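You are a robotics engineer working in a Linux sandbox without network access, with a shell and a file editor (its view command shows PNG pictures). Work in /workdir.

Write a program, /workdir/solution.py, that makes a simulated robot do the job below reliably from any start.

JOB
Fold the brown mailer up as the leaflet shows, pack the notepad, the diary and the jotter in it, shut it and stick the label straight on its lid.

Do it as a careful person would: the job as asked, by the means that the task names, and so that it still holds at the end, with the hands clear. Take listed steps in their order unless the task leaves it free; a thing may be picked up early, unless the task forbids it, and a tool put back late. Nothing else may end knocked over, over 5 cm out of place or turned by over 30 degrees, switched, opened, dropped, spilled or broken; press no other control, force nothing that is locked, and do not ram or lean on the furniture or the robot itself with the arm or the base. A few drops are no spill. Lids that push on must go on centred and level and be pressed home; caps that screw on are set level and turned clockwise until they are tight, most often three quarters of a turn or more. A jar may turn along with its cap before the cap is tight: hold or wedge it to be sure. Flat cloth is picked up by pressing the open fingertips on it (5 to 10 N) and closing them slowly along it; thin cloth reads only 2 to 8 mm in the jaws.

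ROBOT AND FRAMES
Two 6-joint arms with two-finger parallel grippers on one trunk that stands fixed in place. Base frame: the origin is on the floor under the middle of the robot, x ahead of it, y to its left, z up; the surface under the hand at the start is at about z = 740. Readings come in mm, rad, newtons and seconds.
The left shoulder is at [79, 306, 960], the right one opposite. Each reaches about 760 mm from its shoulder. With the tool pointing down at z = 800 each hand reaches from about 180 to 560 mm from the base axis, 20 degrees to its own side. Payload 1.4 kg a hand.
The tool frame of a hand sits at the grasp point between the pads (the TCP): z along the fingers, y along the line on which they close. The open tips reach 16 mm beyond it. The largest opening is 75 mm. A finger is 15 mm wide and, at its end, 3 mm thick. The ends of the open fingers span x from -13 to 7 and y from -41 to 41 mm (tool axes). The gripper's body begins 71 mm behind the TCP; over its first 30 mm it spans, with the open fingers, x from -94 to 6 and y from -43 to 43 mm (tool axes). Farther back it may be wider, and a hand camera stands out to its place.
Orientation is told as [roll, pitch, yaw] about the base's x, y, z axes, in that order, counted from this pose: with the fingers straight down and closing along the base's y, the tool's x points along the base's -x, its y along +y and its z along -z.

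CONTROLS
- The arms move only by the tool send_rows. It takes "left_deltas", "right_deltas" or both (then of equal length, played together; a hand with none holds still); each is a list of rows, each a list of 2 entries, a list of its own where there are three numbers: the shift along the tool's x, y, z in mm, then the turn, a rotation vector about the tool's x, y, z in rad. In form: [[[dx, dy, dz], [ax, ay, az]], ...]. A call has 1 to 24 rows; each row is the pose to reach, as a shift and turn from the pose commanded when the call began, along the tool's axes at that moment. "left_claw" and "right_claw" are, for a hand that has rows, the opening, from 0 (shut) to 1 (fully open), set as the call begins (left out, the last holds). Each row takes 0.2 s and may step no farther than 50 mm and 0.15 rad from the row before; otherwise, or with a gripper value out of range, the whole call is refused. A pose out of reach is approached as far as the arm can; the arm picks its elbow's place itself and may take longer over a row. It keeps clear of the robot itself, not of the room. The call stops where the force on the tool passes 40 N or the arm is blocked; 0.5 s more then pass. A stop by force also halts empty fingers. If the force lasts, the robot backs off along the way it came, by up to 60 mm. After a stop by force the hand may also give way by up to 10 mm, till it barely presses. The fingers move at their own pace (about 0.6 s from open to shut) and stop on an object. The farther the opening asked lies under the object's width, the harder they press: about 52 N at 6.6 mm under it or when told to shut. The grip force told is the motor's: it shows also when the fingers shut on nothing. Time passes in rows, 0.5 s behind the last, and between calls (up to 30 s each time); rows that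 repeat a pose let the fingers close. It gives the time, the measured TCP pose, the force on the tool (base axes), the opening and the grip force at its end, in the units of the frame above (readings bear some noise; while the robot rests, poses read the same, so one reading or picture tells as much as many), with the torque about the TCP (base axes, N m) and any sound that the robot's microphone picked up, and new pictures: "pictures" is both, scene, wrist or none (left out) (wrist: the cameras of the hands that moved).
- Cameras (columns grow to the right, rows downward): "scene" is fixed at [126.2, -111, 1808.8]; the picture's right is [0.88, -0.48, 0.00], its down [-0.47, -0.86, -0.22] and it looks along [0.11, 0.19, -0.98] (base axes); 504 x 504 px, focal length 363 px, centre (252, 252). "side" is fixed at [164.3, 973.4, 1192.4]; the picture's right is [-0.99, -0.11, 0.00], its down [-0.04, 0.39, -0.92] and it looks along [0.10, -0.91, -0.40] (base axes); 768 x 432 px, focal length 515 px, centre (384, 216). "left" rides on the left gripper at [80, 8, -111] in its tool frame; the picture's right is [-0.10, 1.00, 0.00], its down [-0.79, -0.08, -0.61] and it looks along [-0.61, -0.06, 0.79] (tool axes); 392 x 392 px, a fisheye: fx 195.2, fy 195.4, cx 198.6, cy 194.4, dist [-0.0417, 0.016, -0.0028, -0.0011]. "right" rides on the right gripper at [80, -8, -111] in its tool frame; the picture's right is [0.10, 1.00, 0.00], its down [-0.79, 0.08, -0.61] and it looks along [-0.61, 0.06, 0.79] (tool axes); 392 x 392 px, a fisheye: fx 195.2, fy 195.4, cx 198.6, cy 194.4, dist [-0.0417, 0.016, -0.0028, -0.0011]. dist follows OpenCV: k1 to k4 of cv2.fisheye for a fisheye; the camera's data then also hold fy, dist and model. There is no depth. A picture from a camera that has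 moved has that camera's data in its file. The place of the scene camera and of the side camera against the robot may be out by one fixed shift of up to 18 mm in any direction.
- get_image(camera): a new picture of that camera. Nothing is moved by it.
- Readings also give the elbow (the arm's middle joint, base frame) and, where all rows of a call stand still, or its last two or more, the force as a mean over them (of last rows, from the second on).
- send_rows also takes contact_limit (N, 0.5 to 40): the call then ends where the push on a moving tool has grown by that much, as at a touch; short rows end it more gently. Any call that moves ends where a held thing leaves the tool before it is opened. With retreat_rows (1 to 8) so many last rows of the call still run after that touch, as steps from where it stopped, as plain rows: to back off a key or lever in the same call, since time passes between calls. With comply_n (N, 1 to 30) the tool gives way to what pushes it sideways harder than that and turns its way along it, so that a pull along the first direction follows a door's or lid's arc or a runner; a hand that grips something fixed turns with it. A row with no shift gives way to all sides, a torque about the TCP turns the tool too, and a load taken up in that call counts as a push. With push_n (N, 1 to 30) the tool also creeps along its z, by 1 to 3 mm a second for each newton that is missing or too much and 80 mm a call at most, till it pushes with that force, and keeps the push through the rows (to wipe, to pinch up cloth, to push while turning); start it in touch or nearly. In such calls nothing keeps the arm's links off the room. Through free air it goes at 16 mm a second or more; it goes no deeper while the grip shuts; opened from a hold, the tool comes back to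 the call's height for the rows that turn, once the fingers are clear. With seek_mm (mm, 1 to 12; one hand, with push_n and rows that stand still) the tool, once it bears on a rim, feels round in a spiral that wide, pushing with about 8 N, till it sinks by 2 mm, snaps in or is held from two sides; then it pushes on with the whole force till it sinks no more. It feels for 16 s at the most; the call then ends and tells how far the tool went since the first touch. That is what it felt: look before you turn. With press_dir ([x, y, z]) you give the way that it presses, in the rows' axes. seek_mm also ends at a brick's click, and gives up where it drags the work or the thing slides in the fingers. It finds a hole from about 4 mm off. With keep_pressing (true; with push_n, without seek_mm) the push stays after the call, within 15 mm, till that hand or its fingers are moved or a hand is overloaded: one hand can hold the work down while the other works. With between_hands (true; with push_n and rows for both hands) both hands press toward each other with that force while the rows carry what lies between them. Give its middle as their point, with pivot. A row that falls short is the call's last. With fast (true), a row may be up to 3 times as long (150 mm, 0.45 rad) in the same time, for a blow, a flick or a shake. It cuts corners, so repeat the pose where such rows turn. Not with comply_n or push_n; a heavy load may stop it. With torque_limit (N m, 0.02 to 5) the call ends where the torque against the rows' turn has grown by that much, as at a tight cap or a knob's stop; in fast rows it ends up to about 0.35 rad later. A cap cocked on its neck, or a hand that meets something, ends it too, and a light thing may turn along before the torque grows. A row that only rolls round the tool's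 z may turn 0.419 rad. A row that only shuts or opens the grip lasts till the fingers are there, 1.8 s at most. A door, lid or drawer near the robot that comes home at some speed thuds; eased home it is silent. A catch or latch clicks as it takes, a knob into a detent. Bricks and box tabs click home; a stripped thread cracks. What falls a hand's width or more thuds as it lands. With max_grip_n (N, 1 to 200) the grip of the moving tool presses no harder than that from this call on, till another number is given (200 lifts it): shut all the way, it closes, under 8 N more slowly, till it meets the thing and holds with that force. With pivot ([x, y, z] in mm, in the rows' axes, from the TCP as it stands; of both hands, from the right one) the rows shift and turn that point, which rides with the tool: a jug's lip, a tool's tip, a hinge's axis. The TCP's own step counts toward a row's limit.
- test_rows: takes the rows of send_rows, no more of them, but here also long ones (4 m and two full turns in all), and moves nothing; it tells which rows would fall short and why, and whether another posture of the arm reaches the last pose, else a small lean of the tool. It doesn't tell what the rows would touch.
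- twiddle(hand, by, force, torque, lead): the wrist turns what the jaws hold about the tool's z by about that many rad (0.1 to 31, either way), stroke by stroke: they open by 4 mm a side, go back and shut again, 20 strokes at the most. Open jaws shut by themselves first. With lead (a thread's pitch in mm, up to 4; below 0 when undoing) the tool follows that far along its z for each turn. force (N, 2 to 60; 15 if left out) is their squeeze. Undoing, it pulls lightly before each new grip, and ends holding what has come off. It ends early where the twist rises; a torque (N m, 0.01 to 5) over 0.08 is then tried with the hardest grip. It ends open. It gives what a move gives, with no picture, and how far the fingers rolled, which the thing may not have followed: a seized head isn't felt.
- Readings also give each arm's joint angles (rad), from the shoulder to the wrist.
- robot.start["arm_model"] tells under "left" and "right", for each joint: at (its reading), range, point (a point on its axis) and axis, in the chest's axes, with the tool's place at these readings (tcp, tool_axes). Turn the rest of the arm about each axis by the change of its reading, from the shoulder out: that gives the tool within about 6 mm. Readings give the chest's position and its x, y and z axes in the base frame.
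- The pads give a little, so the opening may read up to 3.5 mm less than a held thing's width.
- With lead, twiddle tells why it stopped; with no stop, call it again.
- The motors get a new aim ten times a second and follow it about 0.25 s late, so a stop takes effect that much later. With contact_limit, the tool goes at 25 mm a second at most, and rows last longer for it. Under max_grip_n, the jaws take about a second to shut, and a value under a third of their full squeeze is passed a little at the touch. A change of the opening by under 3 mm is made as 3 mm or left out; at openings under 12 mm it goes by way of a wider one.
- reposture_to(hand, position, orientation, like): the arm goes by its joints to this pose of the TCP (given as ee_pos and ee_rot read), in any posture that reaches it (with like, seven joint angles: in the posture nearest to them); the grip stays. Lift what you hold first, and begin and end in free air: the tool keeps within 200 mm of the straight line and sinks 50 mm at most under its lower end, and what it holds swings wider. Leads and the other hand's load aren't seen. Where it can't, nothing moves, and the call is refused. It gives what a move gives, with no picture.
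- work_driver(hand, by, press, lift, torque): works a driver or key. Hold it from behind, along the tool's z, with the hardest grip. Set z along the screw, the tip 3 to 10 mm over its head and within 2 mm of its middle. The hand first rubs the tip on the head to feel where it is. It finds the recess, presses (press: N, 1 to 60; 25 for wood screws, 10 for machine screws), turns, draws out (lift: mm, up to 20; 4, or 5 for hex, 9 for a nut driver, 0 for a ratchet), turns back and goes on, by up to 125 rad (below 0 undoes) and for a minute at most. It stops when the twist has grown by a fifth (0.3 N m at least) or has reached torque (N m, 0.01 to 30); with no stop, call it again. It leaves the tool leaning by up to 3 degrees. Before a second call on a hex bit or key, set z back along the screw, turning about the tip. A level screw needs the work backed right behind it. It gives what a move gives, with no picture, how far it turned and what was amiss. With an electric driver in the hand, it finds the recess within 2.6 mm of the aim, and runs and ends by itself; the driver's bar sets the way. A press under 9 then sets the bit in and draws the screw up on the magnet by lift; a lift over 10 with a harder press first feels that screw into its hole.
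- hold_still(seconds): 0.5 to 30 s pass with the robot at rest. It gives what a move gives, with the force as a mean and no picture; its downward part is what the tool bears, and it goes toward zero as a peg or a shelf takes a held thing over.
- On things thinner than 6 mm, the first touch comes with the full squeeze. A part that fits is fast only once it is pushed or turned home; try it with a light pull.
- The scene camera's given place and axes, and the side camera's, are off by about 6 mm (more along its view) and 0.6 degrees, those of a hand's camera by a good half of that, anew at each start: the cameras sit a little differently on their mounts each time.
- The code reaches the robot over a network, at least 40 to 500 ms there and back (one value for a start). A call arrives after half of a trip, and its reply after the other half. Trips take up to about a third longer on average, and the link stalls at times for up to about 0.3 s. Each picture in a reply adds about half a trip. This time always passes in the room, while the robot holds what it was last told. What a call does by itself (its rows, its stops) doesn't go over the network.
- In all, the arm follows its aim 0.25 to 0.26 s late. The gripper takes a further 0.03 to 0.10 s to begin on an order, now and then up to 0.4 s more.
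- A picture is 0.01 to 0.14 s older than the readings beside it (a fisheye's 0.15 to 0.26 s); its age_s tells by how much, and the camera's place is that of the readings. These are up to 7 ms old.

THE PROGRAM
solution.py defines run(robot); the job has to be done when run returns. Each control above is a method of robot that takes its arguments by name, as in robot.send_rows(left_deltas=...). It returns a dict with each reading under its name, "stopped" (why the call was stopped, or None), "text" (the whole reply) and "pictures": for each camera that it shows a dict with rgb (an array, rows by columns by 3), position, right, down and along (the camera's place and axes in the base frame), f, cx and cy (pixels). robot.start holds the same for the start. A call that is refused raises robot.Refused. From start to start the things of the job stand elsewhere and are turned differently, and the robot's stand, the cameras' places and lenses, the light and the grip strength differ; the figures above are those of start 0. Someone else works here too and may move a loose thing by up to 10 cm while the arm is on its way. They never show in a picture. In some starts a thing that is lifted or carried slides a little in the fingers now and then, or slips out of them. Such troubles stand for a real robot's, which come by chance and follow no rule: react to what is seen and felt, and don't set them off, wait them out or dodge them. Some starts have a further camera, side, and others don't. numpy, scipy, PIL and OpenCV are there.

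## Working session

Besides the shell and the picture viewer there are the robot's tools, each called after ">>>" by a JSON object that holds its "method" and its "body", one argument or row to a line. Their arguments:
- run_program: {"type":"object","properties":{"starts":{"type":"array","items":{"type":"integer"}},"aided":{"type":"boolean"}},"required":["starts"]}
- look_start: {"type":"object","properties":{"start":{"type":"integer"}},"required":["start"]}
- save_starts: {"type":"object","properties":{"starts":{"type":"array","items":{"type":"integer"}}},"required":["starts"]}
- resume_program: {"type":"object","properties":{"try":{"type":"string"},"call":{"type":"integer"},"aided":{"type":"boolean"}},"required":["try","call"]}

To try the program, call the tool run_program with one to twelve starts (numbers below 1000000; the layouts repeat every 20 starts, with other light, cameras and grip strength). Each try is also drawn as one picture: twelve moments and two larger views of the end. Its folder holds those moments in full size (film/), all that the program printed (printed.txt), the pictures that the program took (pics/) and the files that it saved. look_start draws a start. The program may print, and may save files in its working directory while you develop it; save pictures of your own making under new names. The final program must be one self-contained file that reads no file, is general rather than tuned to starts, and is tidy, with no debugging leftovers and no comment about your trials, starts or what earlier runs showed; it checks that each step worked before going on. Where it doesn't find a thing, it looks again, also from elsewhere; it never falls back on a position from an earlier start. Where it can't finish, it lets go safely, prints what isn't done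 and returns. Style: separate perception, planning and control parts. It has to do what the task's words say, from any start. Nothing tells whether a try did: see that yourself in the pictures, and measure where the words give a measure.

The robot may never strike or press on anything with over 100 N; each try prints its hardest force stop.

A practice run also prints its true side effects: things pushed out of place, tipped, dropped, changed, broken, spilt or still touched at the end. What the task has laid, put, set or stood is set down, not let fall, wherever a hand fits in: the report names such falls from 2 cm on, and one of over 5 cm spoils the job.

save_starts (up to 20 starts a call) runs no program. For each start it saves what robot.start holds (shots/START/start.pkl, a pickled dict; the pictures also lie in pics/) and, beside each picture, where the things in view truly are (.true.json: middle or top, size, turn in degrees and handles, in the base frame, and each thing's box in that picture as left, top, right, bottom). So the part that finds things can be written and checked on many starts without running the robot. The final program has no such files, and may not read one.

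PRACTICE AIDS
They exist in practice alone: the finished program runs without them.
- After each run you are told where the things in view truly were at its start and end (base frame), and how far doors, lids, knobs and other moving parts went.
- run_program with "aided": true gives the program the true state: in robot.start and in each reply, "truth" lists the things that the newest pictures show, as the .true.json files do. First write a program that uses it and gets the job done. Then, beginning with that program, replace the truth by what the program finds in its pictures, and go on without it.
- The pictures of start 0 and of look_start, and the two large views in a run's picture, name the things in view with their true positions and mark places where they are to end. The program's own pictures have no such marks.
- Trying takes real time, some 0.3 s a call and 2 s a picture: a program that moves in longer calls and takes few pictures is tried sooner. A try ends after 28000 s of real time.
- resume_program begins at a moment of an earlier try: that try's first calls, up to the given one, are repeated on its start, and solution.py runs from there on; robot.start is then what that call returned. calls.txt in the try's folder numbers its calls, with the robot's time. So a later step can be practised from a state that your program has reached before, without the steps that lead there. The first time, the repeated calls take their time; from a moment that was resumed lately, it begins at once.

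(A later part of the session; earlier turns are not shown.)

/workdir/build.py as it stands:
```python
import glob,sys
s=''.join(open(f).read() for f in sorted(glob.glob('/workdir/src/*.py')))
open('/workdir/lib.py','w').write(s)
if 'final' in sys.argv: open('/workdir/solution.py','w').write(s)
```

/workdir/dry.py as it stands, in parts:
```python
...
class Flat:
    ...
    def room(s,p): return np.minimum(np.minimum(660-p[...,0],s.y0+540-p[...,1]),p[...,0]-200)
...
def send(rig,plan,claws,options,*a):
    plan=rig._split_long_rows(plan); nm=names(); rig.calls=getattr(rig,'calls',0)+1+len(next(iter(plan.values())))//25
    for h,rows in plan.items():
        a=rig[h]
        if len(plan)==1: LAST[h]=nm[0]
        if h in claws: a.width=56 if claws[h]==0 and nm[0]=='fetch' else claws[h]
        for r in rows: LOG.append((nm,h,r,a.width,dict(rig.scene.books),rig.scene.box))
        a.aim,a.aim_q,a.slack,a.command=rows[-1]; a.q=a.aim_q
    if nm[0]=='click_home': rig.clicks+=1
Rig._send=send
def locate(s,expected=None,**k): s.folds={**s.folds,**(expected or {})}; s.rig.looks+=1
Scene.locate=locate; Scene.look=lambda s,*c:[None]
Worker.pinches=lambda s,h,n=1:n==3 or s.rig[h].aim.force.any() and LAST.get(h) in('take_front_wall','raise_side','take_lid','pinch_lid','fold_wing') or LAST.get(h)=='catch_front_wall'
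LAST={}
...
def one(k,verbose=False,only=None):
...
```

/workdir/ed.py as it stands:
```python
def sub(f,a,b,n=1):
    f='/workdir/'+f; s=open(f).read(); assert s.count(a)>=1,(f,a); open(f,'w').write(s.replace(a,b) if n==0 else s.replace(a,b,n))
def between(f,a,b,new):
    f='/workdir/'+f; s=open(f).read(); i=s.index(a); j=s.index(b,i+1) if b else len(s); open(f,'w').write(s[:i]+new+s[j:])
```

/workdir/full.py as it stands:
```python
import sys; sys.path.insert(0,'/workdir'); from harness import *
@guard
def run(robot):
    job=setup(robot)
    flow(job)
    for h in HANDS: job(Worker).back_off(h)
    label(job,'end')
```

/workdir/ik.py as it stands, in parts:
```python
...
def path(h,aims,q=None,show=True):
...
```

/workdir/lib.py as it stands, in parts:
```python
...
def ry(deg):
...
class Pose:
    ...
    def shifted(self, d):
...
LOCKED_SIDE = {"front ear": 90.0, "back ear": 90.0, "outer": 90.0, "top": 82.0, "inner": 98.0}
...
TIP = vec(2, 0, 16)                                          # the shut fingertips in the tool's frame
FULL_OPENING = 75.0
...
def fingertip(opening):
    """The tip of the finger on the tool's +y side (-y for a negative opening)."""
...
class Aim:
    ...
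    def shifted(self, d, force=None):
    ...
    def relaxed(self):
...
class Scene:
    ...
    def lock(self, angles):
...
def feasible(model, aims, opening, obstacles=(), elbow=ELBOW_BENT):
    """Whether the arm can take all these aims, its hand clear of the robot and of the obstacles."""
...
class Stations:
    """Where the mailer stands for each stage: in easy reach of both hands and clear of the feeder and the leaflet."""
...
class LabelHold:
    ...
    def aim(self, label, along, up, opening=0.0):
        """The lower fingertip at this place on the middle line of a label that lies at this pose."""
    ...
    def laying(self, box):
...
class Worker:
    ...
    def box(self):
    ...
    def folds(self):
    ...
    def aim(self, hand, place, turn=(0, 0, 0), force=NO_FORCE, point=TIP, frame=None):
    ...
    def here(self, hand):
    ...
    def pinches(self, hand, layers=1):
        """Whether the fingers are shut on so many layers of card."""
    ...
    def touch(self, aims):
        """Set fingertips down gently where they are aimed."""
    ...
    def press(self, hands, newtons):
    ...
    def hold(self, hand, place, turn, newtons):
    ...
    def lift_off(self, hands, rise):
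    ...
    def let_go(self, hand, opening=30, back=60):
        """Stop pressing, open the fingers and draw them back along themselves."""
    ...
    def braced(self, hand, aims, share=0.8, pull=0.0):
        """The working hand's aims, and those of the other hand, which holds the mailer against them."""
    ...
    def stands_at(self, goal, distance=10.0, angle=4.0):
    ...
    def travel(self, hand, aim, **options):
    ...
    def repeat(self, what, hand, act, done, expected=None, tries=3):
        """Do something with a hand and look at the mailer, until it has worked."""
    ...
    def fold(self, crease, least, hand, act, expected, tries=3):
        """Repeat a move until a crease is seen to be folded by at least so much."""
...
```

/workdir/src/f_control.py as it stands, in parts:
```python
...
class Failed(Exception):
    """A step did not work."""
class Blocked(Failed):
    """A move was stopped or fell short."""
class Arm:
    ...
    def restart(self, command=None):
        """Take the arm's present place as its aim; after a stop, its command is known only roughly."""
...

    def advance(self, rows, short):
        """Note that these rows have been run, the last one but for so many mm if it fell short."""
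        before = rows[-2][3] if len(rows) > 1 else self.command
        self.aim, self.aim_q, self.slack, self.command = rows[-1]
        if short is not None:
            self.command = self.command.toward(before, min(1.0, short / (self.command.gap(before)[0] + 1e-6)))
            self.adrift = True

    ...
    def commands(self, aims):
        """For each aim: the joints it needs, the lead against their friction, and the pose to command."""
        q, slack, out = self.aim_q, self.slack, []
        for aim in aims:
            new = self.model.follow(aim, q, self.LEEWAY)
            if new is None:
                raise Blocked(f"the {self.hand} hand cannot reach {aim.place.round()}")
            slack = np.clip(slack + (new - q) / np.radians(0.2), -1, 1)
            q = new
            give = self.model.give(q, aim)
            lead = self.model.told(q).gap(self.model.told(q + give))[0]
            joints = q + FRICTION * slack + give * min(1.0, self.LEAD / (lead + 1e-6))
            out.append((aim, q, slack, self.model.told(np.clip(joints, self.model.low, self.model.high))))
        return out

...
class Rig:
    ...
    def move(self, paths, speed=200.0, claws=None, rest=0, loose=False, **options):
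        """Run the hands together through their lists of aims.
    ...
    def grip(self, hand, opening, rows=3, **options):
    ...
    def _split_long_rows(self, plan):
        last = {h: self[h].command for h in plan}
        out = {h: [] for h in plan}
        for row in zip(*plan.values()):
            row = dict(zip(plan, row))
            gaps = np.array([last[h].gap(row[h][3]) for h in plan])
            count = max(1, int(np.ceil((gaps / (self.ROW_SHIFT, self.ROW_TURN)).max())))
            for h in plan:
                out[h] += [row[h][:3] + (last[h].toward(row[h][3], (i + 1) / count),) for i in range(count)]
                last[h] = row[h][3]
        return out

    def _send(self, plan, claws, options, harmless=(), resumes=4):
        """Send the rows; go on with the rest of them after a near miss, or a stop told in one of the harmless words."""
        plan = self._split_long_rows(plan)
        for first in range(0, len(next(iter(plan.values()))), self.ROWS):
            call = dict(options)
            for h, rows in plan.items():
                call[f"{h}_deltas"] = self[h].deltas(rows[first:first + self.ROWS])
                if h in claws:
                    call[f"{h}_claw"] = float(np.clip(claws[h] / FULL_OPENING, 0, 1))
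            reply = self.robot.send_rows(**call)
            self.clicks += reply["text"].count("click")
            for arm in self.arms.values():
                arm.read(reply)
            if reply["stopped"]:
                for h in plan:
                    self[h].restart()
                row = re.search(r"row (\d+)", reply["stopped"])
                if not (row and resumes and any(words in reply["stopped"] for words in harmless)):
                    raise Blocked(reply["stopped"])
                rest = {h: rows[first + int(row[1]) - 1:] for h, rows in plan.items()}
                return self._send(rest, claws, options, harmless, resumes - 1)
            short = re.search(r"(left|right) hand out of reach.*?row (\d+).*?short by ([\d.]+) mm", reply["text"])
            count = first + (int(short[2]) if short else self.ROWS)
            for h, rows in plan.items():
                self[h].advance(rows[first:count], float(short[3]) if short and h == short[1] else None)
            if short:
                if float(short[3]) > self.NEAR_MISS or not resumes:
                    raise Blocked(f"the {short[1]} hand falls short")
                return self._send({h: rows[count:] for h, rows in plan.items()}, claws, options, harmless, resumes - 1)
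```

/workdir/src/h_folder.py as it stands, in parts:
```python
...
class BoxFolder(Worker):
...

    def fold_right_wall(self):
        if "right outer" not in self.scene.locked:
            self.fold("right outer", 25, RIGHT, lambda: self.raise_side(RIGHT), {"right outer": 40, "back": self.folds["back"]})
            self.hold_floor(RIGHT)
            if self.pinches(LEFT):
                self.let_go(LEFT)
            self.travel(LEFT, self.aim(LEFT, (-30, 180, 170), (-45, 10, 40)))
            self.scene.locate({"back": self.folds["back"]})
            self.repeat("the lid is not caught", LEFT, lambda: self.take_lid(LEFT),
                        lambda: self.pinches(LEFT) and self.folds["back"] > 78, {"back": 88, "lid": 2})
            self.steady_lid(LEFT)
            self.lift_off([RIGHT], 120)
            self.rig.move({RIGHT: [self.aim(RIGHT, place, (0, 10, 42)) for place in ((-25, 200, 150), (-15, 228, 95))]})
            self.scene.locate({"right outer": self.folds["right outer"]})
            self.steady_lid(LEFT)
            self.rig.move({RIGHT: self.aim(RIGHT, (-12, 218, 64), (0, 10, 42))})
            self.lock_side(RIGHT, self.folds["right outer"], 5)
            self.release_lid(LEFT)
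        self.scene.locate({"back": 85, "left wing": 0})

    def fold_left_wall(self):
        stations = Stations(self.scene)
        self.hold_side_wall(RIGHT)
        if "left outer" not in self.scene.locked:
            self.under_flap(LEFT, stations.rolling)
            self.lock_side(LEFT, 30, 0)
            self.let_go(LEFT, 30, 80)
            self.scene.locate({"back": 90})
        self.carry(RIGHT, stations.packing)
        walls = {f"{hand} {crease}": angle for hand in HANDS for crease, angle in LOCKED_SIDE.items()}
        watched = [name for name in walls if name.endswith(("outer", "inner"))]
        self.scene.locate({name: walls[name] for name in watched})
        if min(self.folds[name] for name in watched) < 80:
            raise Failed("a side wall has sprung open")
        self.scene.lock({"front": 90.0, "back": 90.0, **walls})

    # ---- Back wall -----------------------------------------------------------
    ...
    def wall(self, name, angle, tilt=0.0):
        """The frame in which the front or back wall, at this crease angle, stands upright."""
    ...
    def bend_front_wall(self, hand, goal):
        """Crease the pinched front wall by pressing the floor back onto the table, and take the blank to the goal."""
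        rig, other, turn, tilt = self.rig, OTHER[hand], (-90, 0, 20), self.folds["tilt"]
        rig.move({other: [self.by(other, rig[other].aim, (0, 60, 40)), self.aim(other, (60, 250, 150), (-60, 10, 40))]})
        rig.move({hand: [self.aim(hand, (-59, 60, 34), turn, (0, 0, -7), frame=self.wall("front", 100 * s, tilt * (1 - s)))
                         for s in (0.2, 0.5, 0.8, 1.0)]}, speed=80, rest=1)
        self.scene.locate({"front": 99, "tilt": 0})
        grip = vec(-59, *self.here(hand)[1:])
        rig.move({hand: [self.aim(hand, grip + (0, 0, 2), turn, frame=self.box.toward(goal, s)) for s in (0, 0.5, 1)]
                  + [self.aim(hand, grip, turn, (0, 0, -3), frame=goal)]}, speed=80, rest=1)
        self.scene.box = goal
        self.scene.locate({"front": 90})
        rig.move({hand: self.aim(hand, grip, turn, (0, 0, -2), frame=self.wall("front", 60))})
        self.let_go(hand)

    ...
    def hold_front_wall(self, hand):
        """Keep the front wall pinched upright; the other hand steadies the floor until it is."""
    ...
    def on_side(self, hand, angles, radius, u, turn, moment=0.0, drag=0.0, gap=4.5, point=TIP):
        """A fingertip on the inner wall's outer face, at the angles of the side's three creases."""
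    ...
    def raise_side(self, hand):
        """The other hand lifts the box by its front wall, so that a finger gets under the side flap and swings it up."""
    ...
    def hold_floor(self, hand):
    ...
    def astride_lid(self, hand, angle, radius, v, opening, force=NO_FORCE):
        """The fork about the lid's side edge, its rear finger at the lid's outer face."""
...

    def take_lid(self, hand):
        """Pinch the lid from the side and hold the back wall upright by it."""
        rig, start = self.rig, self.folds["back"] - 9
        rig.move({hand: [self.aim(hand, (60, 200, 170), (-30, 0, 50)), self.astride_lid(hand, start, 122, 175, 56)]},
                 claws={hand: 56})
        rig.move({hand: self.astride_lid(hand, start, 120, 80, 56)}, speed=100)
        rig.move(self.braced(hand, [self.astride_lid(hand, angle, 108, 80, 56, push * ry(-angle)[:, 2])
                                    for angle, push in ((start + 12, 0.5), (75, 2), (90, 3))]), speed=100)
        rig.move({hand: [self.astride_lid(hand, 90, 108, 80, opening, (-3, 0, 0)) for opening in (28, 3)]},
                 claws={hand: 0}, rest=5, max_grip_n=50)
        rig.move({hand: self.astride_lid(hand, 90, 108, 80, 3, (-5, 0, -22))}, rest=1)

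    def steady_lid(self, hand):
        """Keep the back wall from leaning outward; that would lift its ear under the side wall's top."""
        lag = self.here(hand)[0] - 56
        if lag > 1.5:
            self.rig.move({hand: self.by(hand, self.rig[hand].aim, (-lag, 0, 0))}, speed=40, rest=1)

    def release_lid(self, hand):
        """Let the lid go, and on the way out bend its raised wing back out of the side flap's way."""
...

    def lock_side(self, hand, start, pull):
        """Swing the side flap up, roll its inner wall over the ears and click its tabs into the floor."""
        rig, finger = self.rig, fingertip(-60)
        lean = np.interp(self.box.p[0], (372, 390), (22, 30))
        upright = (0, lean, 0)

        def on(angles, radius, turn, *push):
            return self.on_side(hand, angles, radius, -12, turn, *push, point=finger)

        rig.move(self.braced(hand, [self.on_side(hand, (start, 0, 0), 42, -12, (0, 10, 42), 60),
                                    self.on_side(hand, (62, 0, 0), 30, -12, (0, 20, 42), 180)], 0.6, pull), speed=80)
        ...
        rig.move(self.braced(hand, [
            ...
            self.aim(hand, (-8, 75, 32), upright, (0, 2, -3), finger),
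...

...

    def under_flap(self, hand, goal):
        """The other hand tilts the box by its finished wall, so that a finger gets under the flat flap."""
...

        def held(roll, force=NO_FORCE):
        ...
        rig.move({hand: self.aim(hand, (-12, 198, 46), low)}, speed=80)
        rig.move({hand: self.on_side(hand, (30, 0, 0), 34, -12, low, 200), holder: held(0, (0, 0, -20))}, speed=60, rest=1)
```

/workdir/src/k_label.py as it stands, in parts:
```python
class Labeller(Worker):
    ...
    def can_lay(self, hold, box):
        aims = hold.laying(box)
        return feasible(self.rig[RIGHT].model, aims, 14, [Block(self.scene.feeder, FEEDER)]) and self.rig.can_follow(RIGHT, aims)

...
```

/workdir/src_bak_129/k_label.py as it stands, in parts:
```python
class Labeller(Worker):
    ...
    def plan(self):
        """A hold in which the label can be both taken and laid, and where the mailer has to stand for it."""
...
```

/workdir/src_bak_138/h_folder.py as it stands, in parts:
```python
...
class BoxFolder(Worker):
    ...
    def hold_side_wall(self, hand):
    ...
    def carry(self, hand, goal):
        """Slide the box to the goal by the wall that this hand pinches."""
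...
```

```bash
cd /workdir && cp -r src src_bak_146 && cat > /tmp/e.py <<'EOF'
import sys; sys.path.insert(0,'/workdir')
from ed import *
f='src/f_control.py'
sub(f,'''    def advance(self, rows, short):''','''    def has_let_up(self):
        """Whether it does not exert the force that it aims at; a stop of one arm may halt the other too."""
        return -self.force @ self.aim.force <= 0.4 * self.aim.force @ self.aim.force

    def advance(self, rows, short):''')
sub(f,'''give * min(1.0, self.LEAD / (lead + 1e-6))''','''give * min(1.0, self.LEAD * (0.85 if self.adrift else 1) / (lead + 1e-6))''')
sub(f,'''                for h in plan:
                    self[h].restart()
                row''','''                for h, arm in self.arms.items():
                    if h in plan or arm.has_let_up():
                        arm.restart()
                row''')
sub(f,'''                rest = {h: rows[first + int(row[1]) - 1:] for h, rows in plan.items()}''',
'''                rest = {h: self[h].commands([aim for aim, *_ in rows[first + int(row[1]) - 1:]]) for h, rows in plan.items()}''')
f='src/h_folder.py'
sub(f,'''        rig.move({hand: [self.aim(hand, (-59, 60, 34), turn, (0, 0, -7), frame=self.wall("front", 100 * s, tilt * (1 - s)))
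                         for s in (0.2, 0.5, 0.8, 1.0)]}, speed=80, rest=1)
''','''        rig.move({hand: [self.aim(hand, (-59, 60, 34), (-90, -10 * (1 - s), 20), (0, 0, -2 - 5 * s),
                                  frame=self.wall("front", 100 * s, tilt * (1 - s))) for s in (0.4, 0.7, 1.0)]}, speed=80, rest=1)
''')
between(f,'    def fold_right_wall(self):','        self.carry(RIGHT, stations.packing)','''    def fold_right_wall(self):
        station, watched = Stations(self.scene).folding, ("back", "left wing")
        if "right outer" not in self.scene.locked:
            if not self.stands_at(station, 30, 14):
                self.hold_front_wall(LEFT)
                self.carry(LEFT, station)
                self.scene.locate()
            self.fold("right outer", 25, RIGHT, lambda: self.raise_side(RIGHT), {"right outer": 40, "back": self.folds["back"]})
            self.hold_floor(RIGHT)
            if self.pinches(LEFT):
                self.let_go(LEFT)
            self.travel(LEFT, self.aim(LEFT, (-30, 180, 170), (-45, 10, 40)))
            self.scene.locate({name: self.folds[name] for name in watched})
            self.repeat("the lid is not caught", LEFT, lambda: self.take_lid(LEFT), lambda: self.folds["back"] > 78
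                        and self.pinches(LEFT), {"back": 88, "lid": 2, "left wing": 3})
            self.steady_lid(LEFT)
            self.lift_off([RIGHT], 120)
            self.beside_flap(RIGHT)
            self.steady_lid(LEFT)
            self.lock_side(RIGHT, 5)
            self.release_lid(LEFT)
        self.scene.locate({"back": 85, "left wing": 0})

    def fold_left_wall(self):
        stations = Stations(self.scene)
        self.hold_side_wall(RIGHT)
        if "left outer" not in self.scene.locked:
            if self.folds["left outer"] < 25:
                self.under_flap(LEFT, stations.rolling)
            else:
                self.press([RIGHT], 20)
                self.beside_flap(LEFT)
            self.lock_side(LEFT, 0)
            self.let_go(LEFT, 30, 80)
            self.scene.locate({"back": 90})
''')
between(f,'    def take_lid(self, hand):','    def steady_lid','''    def take_lid(self, hand):
        """Pinch the lid from the side and hold the back wall upright by it; its raised wing must fit in the fork."""
        rig, start = self.rig, self.folds["back"] - 9
        wide = np.interp(self.folds[f"{hand} wing"], (16, 34), (56, FULL_OPENING))
        rig.move({hand: [self.aim(hand, (60, 200, 170), (-30, 0, 50)), self.astride_lid(hand, start, 122, 175, wide)]},
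                 claws={hand: wide})
        rig.move({hand: self.astride_lid(hand, start, 120, 80, wide)}, speed=100)
        rig.move(self.braced(hand, [self.astride_lid(hand, angle, 108, 80, wide, push * ry(-angle)[:, 2])
                                    for angle, push in ((start + 12, 0.5), (75, 2), (90, 3))]), speed=100)
        rig.move({hand: [self.astride_lid(hand, 90, 108, 80, opening, (-3, 0, 0)) for opening in (wide / 2, 3)]},
                 claws={hand: 0}, rest=5, max_grip_n=50)
        if not self.pinches(hand) or self.here(hand)[1] > 95:
            raise Blocked("the lid is not caught")
        rig.move({hand: self.astride_lid(hand, 90, 108, 80, 3, (-5, 0, -22))}, rest=1)

''')
between(f,'    def lock_side(self, hand, start, pull):','    def under_flap','''    def beside_flap(self, hand):
        """Bring the fingertips to the outer side of the raised flap, and see on the way how it stands."""
        turn = (0, 10, 42)
        self.rig.move({hand: [self.aim(hand, place, turn) for place in ((-25, 200, 150), (-15, 228, 95))]}, claws={hand: 0})
        self.scene.locate({f"{hand} outer": self.folds[f"{hand} outer"]})
        self.rig.move({hand: self.aim(hand, (-12, 218, np.interp(self.curl(hand), (20, 90), (64, 120))), turn)})

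    def curl(self, hand):
        """By how much the inner wall is already rolled against the outer one."""
        return self.folds[f"{hand} top"] + self.folds[f"{hand} inner"]

    def lock_side(self, hand, pull):
        """Swing the side flap up, roll its inner wall over the ears and click its tabs into the floor."""
        rig, finger, start = self.rig, fingertip(-60), self.folds[f"{hand} outer"]
        lean = np.interp(self.box.p[0], (372, 390), (22, 30))
        upright = (0, lean, 0)

        def on(angles, radius, turn, *push, point=finger):
            outer, top, inner = angles
            curl = np.clip(self.curl(hand), top + inner, 110)
            top = min(curl - inner, 90)
            return self.on_side(hand, (max(outer, start), top, curl - top), radius, -12, turn, *push, point=point)

        rig.move(self.braced(hand, [on((0, 0, 0), 42, (0, 10, 42), 60, point=TIP),
                                    on((62, 0, 0), 30, (0, 20, 42), 180, point=TIP)], 0.6, pull), speed=80)
        rig.move(self.braced(hand, [on((88, 3, 3), 22, (0, 28, 35), 300, 0, 4.5)], 0.6, pull), claws={hand: 60}, rest=1)
        tucking = [self.aim(hand, (-8, 75, 32), upright, (0, 2, -3), finger), self.aim(hand, (-8, 76, 25), upright, (0, 2, -2), finger)]
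        rig.move(self.braced(hand, [
            on((90, 25, 12), 22, (0, lean, 25), 220, 0.3, 4), on((90, 50, 14), 22, (0, lean, 15), 240, 0.3, 3),
            on((90, 75, 16), 20, (0, lean, 5), 250, 0.4, 2), on((90, 90, 20), 18, upright, 260, 0.4, 1.5), *tucking], 0.6, pull),
            speed=50, rest=1)
        rolled, clicks = {f"{hand} {crease}": angle for crease, angle in LOCKED_SIDE.items()}, rig.clicks
        self.folds.update(rolled)
        for attempt in range(4):
            if attempt:
                self.press_top(hand, upright, clicks + 2)
                rig.move({hand: self.aim(hand, (-8, 75, 80), upright, point=finger)}, claws={hand: 60}, rest=2)
                rig.move({hand: tucking}, speed=80)
            if self.pull_down(hand, upright, clicks + 2) and rig.clicks >= clicks + (1 if attempt else 2):
                return self.scene.lock(rolled)
        raise Failed(f"the {hand} wall does not click into the floor")

    def pull_down(self, hand, upright, clicks):
        """Squeeze the rolled wall flat and pull it down in an ever lighter grip; tells whether it is in the fingers."""
        rig = self.rig
        rig.move({hand: self.aim(hand, (-8, 105, 22), upright)}, claws={hand: 0}, rest=5, max_grip_n=200)
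        if not self.pinches(hand, 3):
            return False
        if rig.clicks < clicks:
            rig.move({hand: self.aim(hand, self.here(hand), upright, (0, 0, -25))})
        for squeeze in (14, 10, 8, 6):
            if rig.clicks < clicks:
                rig.grip(hand, 0, 4, max_grip_n=squeeze)
        rig.move({hand: rig[hand].aim.shifted(0, (0, 0, -10))}, rest=1)
        return True

    def press_top(self, hand, upright, clicks):
        """Push the rolled wall's tabs into their slots from above."""
        rig, turn = self.rig, (-60, 15, 0)
        rig.move({hand: rig[hand].aim.relaxed()}, rest=1)
        rig.move({hand: self.aim(hand, (-8, 103, 22), upright)}, claws={hand: 30}, rest=2)
        rig.move({hand: self.aim(hand, (-22, 103, 78), upright)})
        rig.move({hand: self.aim(hand, (-8, 104, 75), turn)}, claws={hand: 0}, rest=1)
        self.touch({hand: self.aim(hand, (-8, 104, 61), turn)})
        for newtons in (12, 17, 22):
            if rig.clicks < clicks:
                self.press([hand], newtons)
                rig.grip(hand, 0, 2)
        self.lift_off([hand], 20)

''')
sub(f,'''        rig.move({hand: self.on_side(hand, (30, 0, 0), 34, -12, low, 200), holder: held(0, (0, 0, -20))}, speed=60, rest=1)
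''','''        rig.move({hand: self.on_side(hand, (30, 0, 0), 34, -12, low, 200), holder: held(0, (0, 0, -20))}, speed=60, rest=1)
        self.folds[f"{hand} outer"] = 30.0
''')
f='src/k_label.py'
sub(f,'''        aims = hold.laying(box)
        return feasible(''','''        """Whether the right hand can lay the label so, with its wrist out of the left hand's room."""
        aims = hold.laying(box)
        return box.yaw + hold.swing > -22 and feasible(''')
EOF
python3 /tmp/e.py && python3 build.py && grep -n 'LOCKED_SIDE =' -A1 src/*.py && grep -n "ANGLE_RANGES =" -A3 src/*.py; sed -i "s/nm\[0\]=='click_home': rig.clicks+=1/nm[0]=='pull_down': rig.clicks+=1/" dry.py; grep -n 'click_home' *.py | grep -v '^lib' | head
```

```text
src/a_geometry.py:150:LOCKED_SIDE = {"front ear": 90.0, "back ear": 90.0, "outer": 90.0, "top": 82.0, "inner": 98.0}
src/a_geometry.py-151-
src/d_scene.py:94:ANGLE_RANGES = {"tilt": (0, 70), "front": (0, 125), "back": (0, 105), "ear": (-64, 115), "outer": (0, 97), "top": (0, 100),
src/d_scene.py-95-                "inner": (0, 110), "lid": (-8, 100), "wing": (-24, 125), "tuck": (0, 125)}
src/d_scene.py-96-
src/d_scene.py-97-
```

```bash
cd /workdir && sed -i "s/LAST.get(h)=='catch_front_wall'/LAST.get(h) in('catch_front_wall','take_lid')/" dry.py && ./dryall | cut -c1-330
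```

```text
0: A(335,50) B(396,105) R(400,0) P(360,0) slid n(237,468)>(272,504) d(304,347)>(356,408) j(506,322)>(500,408) end(360,0)/0 | fold_wingR:feeder=7 leave_lidR:feeder=7 layR:feeder=8 
1: A(335,0) B(396,0) R(400,0) P(360,0) slid n(590,138)>(308,300) d(588,274)>(536,312) j(435,228)>(416,312) end(360,0)/0 |  
2: A(335,0) B(396,0) R(400,0) P(360,0) slid d(430,302)>(476,336) j(638,253)>(512,456) end(360,0)/0 |  
3: A(335,125) B(396,85) R(400,15) P(360,55) slid j(511,375)>(512,432) end(430,55)/0 | bend_front_wallR:feeder=7 let_goR:feeder=7 
4: A(335,0) B(396,80) R(400,0) P(360,0) slid d(557,352)>(500,408) j(635,451)>(476,540) end(360,0)/0 |  
5: A(315,20) B(396,50) R(400,0) P(360,0) slid n(252,469)>(272,480) end(360,0)/0 |  
6: A(335,100) B(396,150) R(400,35) P(360,35) slid n(228,411)>(284,444) j(546,340)>(464,564) end(360,35)/0 | slide_oneL:plate=3 slideL:camx=-31 slideL:plate=3 dragR:feeder=3 overfold_front_wallL:dev=-5 take_lidL:dev=-4 fold_wingR:feeder=7 leave_lidR:feeder=7 
7: A(335,0) B(396,60) R(400,0) P(360,0) slid n(542,285)>(344,492) d(421,236)>(512,360) end(430,0)/0 | fold_wingR:feeder=7 
8: A(335,0) B(396,0) R(400,0) P(360,0) slid n(329,241)>(308,300) j(629,169)>(404,396) end(360,0)/0 |  
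9: A(335,0) B(396,10) R(400,0) P(360,0) slid n(482,272)>(392,312) j(633,285)>(536,312) end(430,0)/0 |  
10: A(330,0) B(396,10) R(400,0) P(360,0) slid n(499,280)>(500,312) d(220,232)>(296,420) j(486,165)>(356,312) end(360,0)/0 | fetchL:camx=4 
11: A(335,0) B(396,0) R(400,0) P(360,0) slid n(530,156)>(536,288) d(258,266)>(284,300) end(360,0)/15 |  
12: A(305,0) B(396,0) R(400,0) P(360,0) slid n(219,289)>(284,300) d(435,223)>(440,312) j(569,172)>(524,420) end(360,0)/0 | fold_earR:leaf=-8 
13: A(335,5) B(396,70) R(400,0) P(360,0) slid d(345,317)>(272,348) j(448,310)>(464,372) end(360,0)/0 | fold_wingR:feeder=7 leave_lidR:feeder=8 
14: A(335,75) B(396,135) R(400,10) P(360,10) slid n(290,380)>(272,420) d(402,365)>(404,444) j(539,346)>(512,444) end(360,10)/0 | slideL:plate=3 slide_oneL:plate=3 overfold_front_wallL:dev=-3 fold_wingR:feeder=7 leave_lidR:feeder=7 
15: A(335,0) B(396,50) R(400,0) P(360,0) slid n(342,322)>(344,348) d(472,390)>(476,468) j(472,270)>(476,348) end(360,0)/0 | fold_wingR:feeder=7 
16: A(335,0) B(396,0) R(400,0) P(360,0) slid n(423,223)>(344,288) d(475,337)>(428,360) j(595,145)>(536,300) end(360,0)/15 |  
17: A(335,80) B(396,140) R(400,20) P(360,15) slid n(314,399)>(308,432) j(627,350)>(464,564) end(360,15)/0 | overfold_front_wallL:dev=-4 fold_wingR:feeder=7 leave_lidR:feeder=7 
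18: A(335,0) B(396,5) R(400,0) P(360,0) slid d(506,238)>(488,516) end(360,0)/0 |  
19: A(335,30) B(396,90) R(400,0) P(360,0) slid j(518,335)>(524,396) end(360,0)/0 | fold_wingR:feeder=7 
```

```bash
cd /workdir && cp full.py solution.py
```

```text
(no output)
```

>>> {"method": "run_program", "body": {
  "starts": [82,86,83,69,74,77,61,64,65,67,68,76],
  "aided": true
}}

```text
start 82: the program ran to its end; ended at 746 s after 538 calls; force stops 0; side effects: none; picture: runs/148_start82/film.png
truly, at the start (base frame, mm): brown mailer middle [403.0, 29.0, 741.0], turned -122.0 degrees; notepad middle [375.0, 424.0, 748.0], turned -41.0 degrees; brown mailer inside top [406.0, 27.0, 743.0], turned -122.0 degrees; diary middle [430.0, 302.0, 748.0], turned 110.0 degrees; jotter middle [638.0, 253.0, 748.0], turned -19.0 degrees; label middle [423.0, -355.0, 815.0], turned -111.0 degrees; brown mailer right front ear middle [259.0, -35.0, 741.0], turned to -0.0 degrees (shut 90.0, open 0.0); brown mailer right outer wall middle [329.0, -87.0, 741.0], turned to -0.0 degrees (shut 90.0, open 0.0); brown mailer right wall top middle [312.0, -114.0, 741.0], turned to 0.0 degrees (shut 90.0, open 0.0); brown mailer right inner wall middle [295.0, -141.0, 741.0], turned to 0.0 degrees (shut 90.0, open 0.0); brown mailer left front ear middle [400.0, 186.0, 741.0], turned to -0.0 degrees (shut 90.0, open 0.0); brown mailer front wall middle [329.0, 76.0, 741.0], turned to 0.0 degrees (shut 90.0, open 0.0); brown mailer right back ear middle [406.0, -128.0, 741.0], turned to 0.0 degrees (shut 90.0, open 0.0); brown mailer left outer wall middle [477.0, 145.0, 741.0], turned to -0.0 degrees (shut 90.0, open 0.0); brown mailer left wall top middle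 [494.0, 172.0, 741.0], turned to 0.0 degrees (shut 90.0, open 0.0); brown mailer left inner wall middle [511.0, 199.0, 741.0], turned to 0.0 degrees (shut 90.0, open 0.0)
truly, at the end (base frame, mm): brown mailer inside top [363.0, -9.0, 743.0], turned -91.0 degrees; label middle [360.0, -32.0, 799.0], turned -91.0 degrees; brown mailer lid middle [359.0, -9.0, 797.0], turned to 91.0 degrees (shut 90.0, open 0.0); brown mailer right wall top middle [357.0, -114.0, 800.0], turned to 77.5 degrees (shut 90.0, open 0.0); brown mailer back wall middle [417.0, -10.0, 771.0], turned to 91.3 degrees (shut 90.0, open 0.0); brown mailer left wall top middle [361.0, 96.0, 800.0], turned to 82.0 degrees (shut 90.0, open 0.0); brown mailer right inner wall middle [357.0, -110.0, 772.0], turned to 101.6 degrees (shut 90.0, open 0.0); brown mailer tuck flap middle [303.0, -8.0, 769.0], turned to 88.5 degrees (shut 90.0, open 0.0); brown mailer front wall middle [300.0, -8.0, 770.0], turned to 89.1 degrees (shut 90.0, open 0.0); brown mailer right outer wall middle [357.0, -117.0, 771.0], turned to 89.7 degrees (shut 90.0, open 0.0); brown mailer left inner wall middle [361.0, 92.0, 772.0], turned to 97.3 degrees (shut 90.0, open 0.0); brown mailer left outer wall middle [361.0, 99.0, 771.0], turned to 89.6 degrees (shut 90.0, open 0.0); label feeder middle [459.0, -368.0, 777.0], turned -111.0 degrees
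truly, parts that move: brown mailer right front ear turns from 90 (shut) to 0 (open) degrees: -0 at the start, -78.8 to 171.7 on the way, 89.5 at the end; brown mailer right outer wall turns from 90 (shut) to 0 (open) degrees: -0 at the start, -0 to 90.4 on the way, 89.7 at the end; brown mailer right wall top turns from 90 (shut) to 0 (open) degrees: 0 at the start, 0 to 80.5 on the way, 77.5 at the end; brown mailer right inner wall turns from 90 (shut) to 0 (open) degrees: 0 at the start, 0 to 111.8 on the way, 101.6 at the end; brown mailer left front ear turns from 90 (shut) to 0 (open) degrees: -0 at the start, -78.8 to 165 on the way, 89.5 at the end; brown mailer front wall turns from 90 (shut) to 0 (open) degrees: 0 at the start, 0 to 161.8 on the way, 89.1 at the end; brown mailer right back ear turns from 90 (shut) to 0 (open) degrees: 0 at the start, 0 to 172 on the way, 89.5 at the end; brown mailer left outer wall turns from 90 (shut) to 0 (open) degrees: -0 at the start, -0 to 90.4 on the way, 89.6 at the end

start 86: the program ran to its end; ended at 788 s after 504 calls; force stops 0; side effects: none; picture: runs/148_start86/film.png
truly, at the start (base frame, mm): brown mailer middle [308.0, 43.0, 741.0], turned -94.0 degrees; notepad middle [228.0, 411.0, 748.0], turned -172.0 degrees; brown mailer inside top [312.0, 43.0, 743.0], turned -94.0 degrees; diary middle [419.0, 458.0, 748.0], turned -47.0 degrees; jotter middle [546.0, 340.0, 748.0], turned 119.0 degrees; label middle [406.0, -203.0, 815.0], turned -95.0 degrees; brown mailer front wall middle [221.0, 48.0, 741.0], turned to 0.0 degrees (shut 90.0, open 0.0); brown mailer right front ear middle [213.0, -82.0, 741.0], turned to -0.0 degrees (shut 90.0, open 0.0); brown mailer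 right outer wall middle [299.0, -94.0, 741.0], turned to 0.0 degrees (shut 90.0, open 0.0); brown mailer left inner wall middle [321.0, 244.0, 741.0], turned to 0.0 degrees (shut 90.0, open 0.0); brown mailer right wall top middle [297.0, -127.0, 741.0], turned to 0.0 degrees (shut 90.0, open 0.0); brown mailer back wall middle [396.0, 37.0, 741.0], turned to -0.0 degrees (shut 90.0, open 0.0); brown mailer right back ear middle [386.0, -93.0, 741.0], turned to 0.0 degrees (shut 90.0, open 0.0); brown mailer left wall top middle [319.0, 212.0, 741.0], turned to 0.0 degrees (shut 90.0, open 0.0); brown mailer right inner wall middle [295.0, -158.0, 741.0], turned to 0.0 degrees (shut 90.0, open 0.0); brown mailer left front ear middle [230.0, 179.0, 741.0], turned to -0.0 degrees (shut 90.0, open 0.0)
truly, at the end (base frame, mm): brown mailer inside top [348.0, 27.0, 743.0], turned -90.0 degrees; label middle [347.0, 4.0, 799.0], turned -90.0 degrees; brown mailer lid middle [345.0, 27.0, 797.0], turned to 91.0 degrees (shut 90.0, open 0.0); brown mailer right wall top middle [345.0, -78.0, 800.0], turned to 80.2 degrees (shut 90.0, open 0.0); brown mailer back wall middle [403.0, 27.0, 771.0], turned to 91.3 degrees (shut 90.0, open 0.0); brown mailer left wall top middle [344.0, 132.0, 800.0], turned to 82.6 degrees (shut 90.0, open 0.0); brown mailer right inner wall middle [345.0, -74.0, 772.0], turned to 99.0 degrees (shut 90.0, open 0.0); brown mailer tuck flap middle [288.0, 27.0, 769.0], turned to 88.5 degrees (shut 90.0, open 0.0); brown mailer front wall middle [285.0, 27.0, 770.0], turned to 89.2 degrees (shut 90.0, open 0.0); brown mailer right outer wall middle [345.0, -81.0, 771.0], turned to 89.6 degrees (shut 90.0, open 0.0); brown mailer left inner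 wall middle [344.0, 129.0, 772.0], turned to 96.6 degrees (shut 90.0, open 0.0); brown mailer left outer wall middle [344.0, 136.0, 771.0], turned to 89.6 degrees (shut 90.0, open 0.0); label feeder middle [443.0, -207.0, 777.0], turned -95.0 degrees; leaflet middle [755.0, 53.0, 873.0], turned -94.0 degrees
truly, parts that move: brown mailer front wall turns from 90 (shut) to 0 (open) degrees: 0 at the start, 0 to 161.6 on the way, 89.2 at the end; brown mailer right front ear turns from 90 (shut) to 0 (open) degrees: -0 at the start, -78.9 to 167.4 on the way, 89.5 at the end; brown mailer right outer wall turns from 90 (shut) to 0 (open) degrees: 0 at the start, 0 to 90.4 on the way, 89.6 at the end; brown mailer left inner wall turns from 90 (shut) to 0 (open) degrees: 0 at the start, 0 to 109.2 on the way, 96.6 at the end; brown mailer right wall top turns from 90 (shut) to 0 (open) degrees: 0 at the start, 0 to 98.2 on the way, 80.2 at the end; brown mailer back wall turns from 90 (shut) to 0 (open) degrees: -0 at the start, -0 to 92.3 on the way, 91.3 at the end; brown mailer right back ear turns from 90 (shut) to 0 (open) degrees: 0 at the start, 0 to 172 on the way, 89.5 at the end; brown mailer left wall top turns from 90 (shut) to 0 (open) degrees: 0 at the start, 0 to 98.5 on the way, 82.6 at the end

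start 83: the program ran to its end; ended at 715 s after 500 calls; force stops 0; side effects: none; picture: runs/148_start83/film.png
truly, at the start (base frame, mm): brown mailer middle [353.0, 103.0, 741.0], turned -89.0 degrees; notepad middle [314.0, 564.0, 748.0], turned 166.0 degrees; brown mailer inside top [357.0, 104.0, 743.0], turned -89.0 degrees; diary middle [454.0, 553.0, 748.0], turned -152.0 degrees; jotter middle [511.0, 375.0, 748.0], turned 42.0 degrees; label middle [245.0, -223.0, 815.0], turned -55.0 degrees; brown mailer right front ear middle [269.0, -29.0, 741.0], turned to -0.0 degrees (shut 90.0, open 0.0); brown mailer front wall middle [265.0, 102.0, 741.0], turned to 0.0 degrees (shut 90.0, open 0.0); brown mailer right outer wall middle [356.0, -34.0, 741.0], turned to -0.0 degrees (shut 90.0, open 0.0); brown mailer left inner wall middle [350.0, 305.0, 741.0], turned to 0.0 degrees (shut 90.0, open 0.0); brown mailer right wall top middle [356.0, -66.0, 741.0], turned to 0.0 degrees (shut 90.0, open 0.0); brown mailer left wall top middle [350.0, 273.0, 741.0], turned to 0.0 degrees (shut 90.0, open 0.0); brown mailer right inner wall middle [357.0, -98.0, 741.0], turned to 0.0 degrees (shut 90.0, open 0.0); brown mailer left front ear middle [264.0, 233.0, 741.0], turned to -0.0 degrees (shut 90.0, open 0.0); brown mailer left outer wall middle [351.0, 241.0, 741.0], turned to -0.0 degrees (shut 90.0, open 0.0); brown mailer right back ear middle [442.0, -26.0, 741.0], turned to 0.0 degrees (shut 90.0, open 0.0)
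truly, at the end (base frame, mm): brown mailer inside top [442.0, 50.0, 743.0], turned -85.0 degrees; label middle [433.0, 31.0, 799.0], turned -86.0 degrees; brown mailer lid middle [439.0, 50.0, 797.0], turned to 91.2 degrees (shut 90.0, open 0.0); brown mailer right wall top middle [447.0, -55.0, 800.0], turned to 81.6 degrees (shut 90.0, open 0.0); brown mailer back wall middle [497.0, 55.0, 771.0], turned to 91.1 degrees (shut 90.0, open 0.0); brown mailer left wall top middle [430.0, 155.0, 800.0], turned to 85.0 degrees (shut 90.0, open 0.0); brown mailer right inner wall middle [447.0, -51.0, 772.0], turned to 97.6 degrees (shut 90.0, open 0.0); brown mailer tuck flap middle [382.0, 46.0, 769.0], turned to 88.3 degrees (shut 90.0, open 0.0); brown mailer front wall middle [379.0, 45.0, 770.0], turned to 89.4 degrees (shut 90.0, open 0.0); brown mailer right outer wall middle [447.0, -58.0, 771.0], turned to 89.6 degrees (shut 90.0, open 0.0); brown mailer left inner wall middle [430.0, 151.0, 772.0], turned to 94.3 degrees (shut 90.0, open 0.0); brown mailer left outer wall middle [430.0, 158.0, 771.0], turned to 89.5 degrees (shut 90.0, open 0.0); brown mailer left front ear middle [397.0, 152.0, 769.0], turned to 89.5 degrees (shut 90.0, open 0.0); label feeder middle [276.0, -201.0, 777.0], turned -55.0 degrees; leaflet middle [744.0, 55.0, 873.0], turned -89.0 degrees
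truly, parts that move: brown mailer right front ear turns from 90 (shut) to 0 (open) degrees: -0 at the start, -78.8 to 172 on the way, 89.5 at the end; brown mailer front wall turns from 90 (shut) to 0 (open) degrees: 0 at the start, 0 to 162 on the way, 89.4 at the end; brown mailer right outer wall turns from 90 (shut) to 0 (open) degrees: -0 at the start, -0 to 90.4 on the way, 89.6 at the end; brown mailer left inner wall turns from 90 (shut) to 0 (open) degrees: 0 at the start, 0 to 106.7 on the way, 94.3 at the end; brown mailer right wall top turns from 90 (shut) to 0 (open) degrees: 0 at the start, 0 to 98.1 on the way, 81.6 at the end; brown mailer left wall top turns from 90 (shut) to 0 (open) degrees: 0 at the start, 0 to 98.1 on the way, 85 at the end; brown mailer right inner wall turns from 90 (shut) to 0 (open) degrees: 0 at the start, 0 to 112.2 on the way, 97.6 at the end; brown mailer left front ear turns from 90 (shut) to 0 (open) degrees: -0 at the start, -78.8 to 172 on the way, 89.5 at the end

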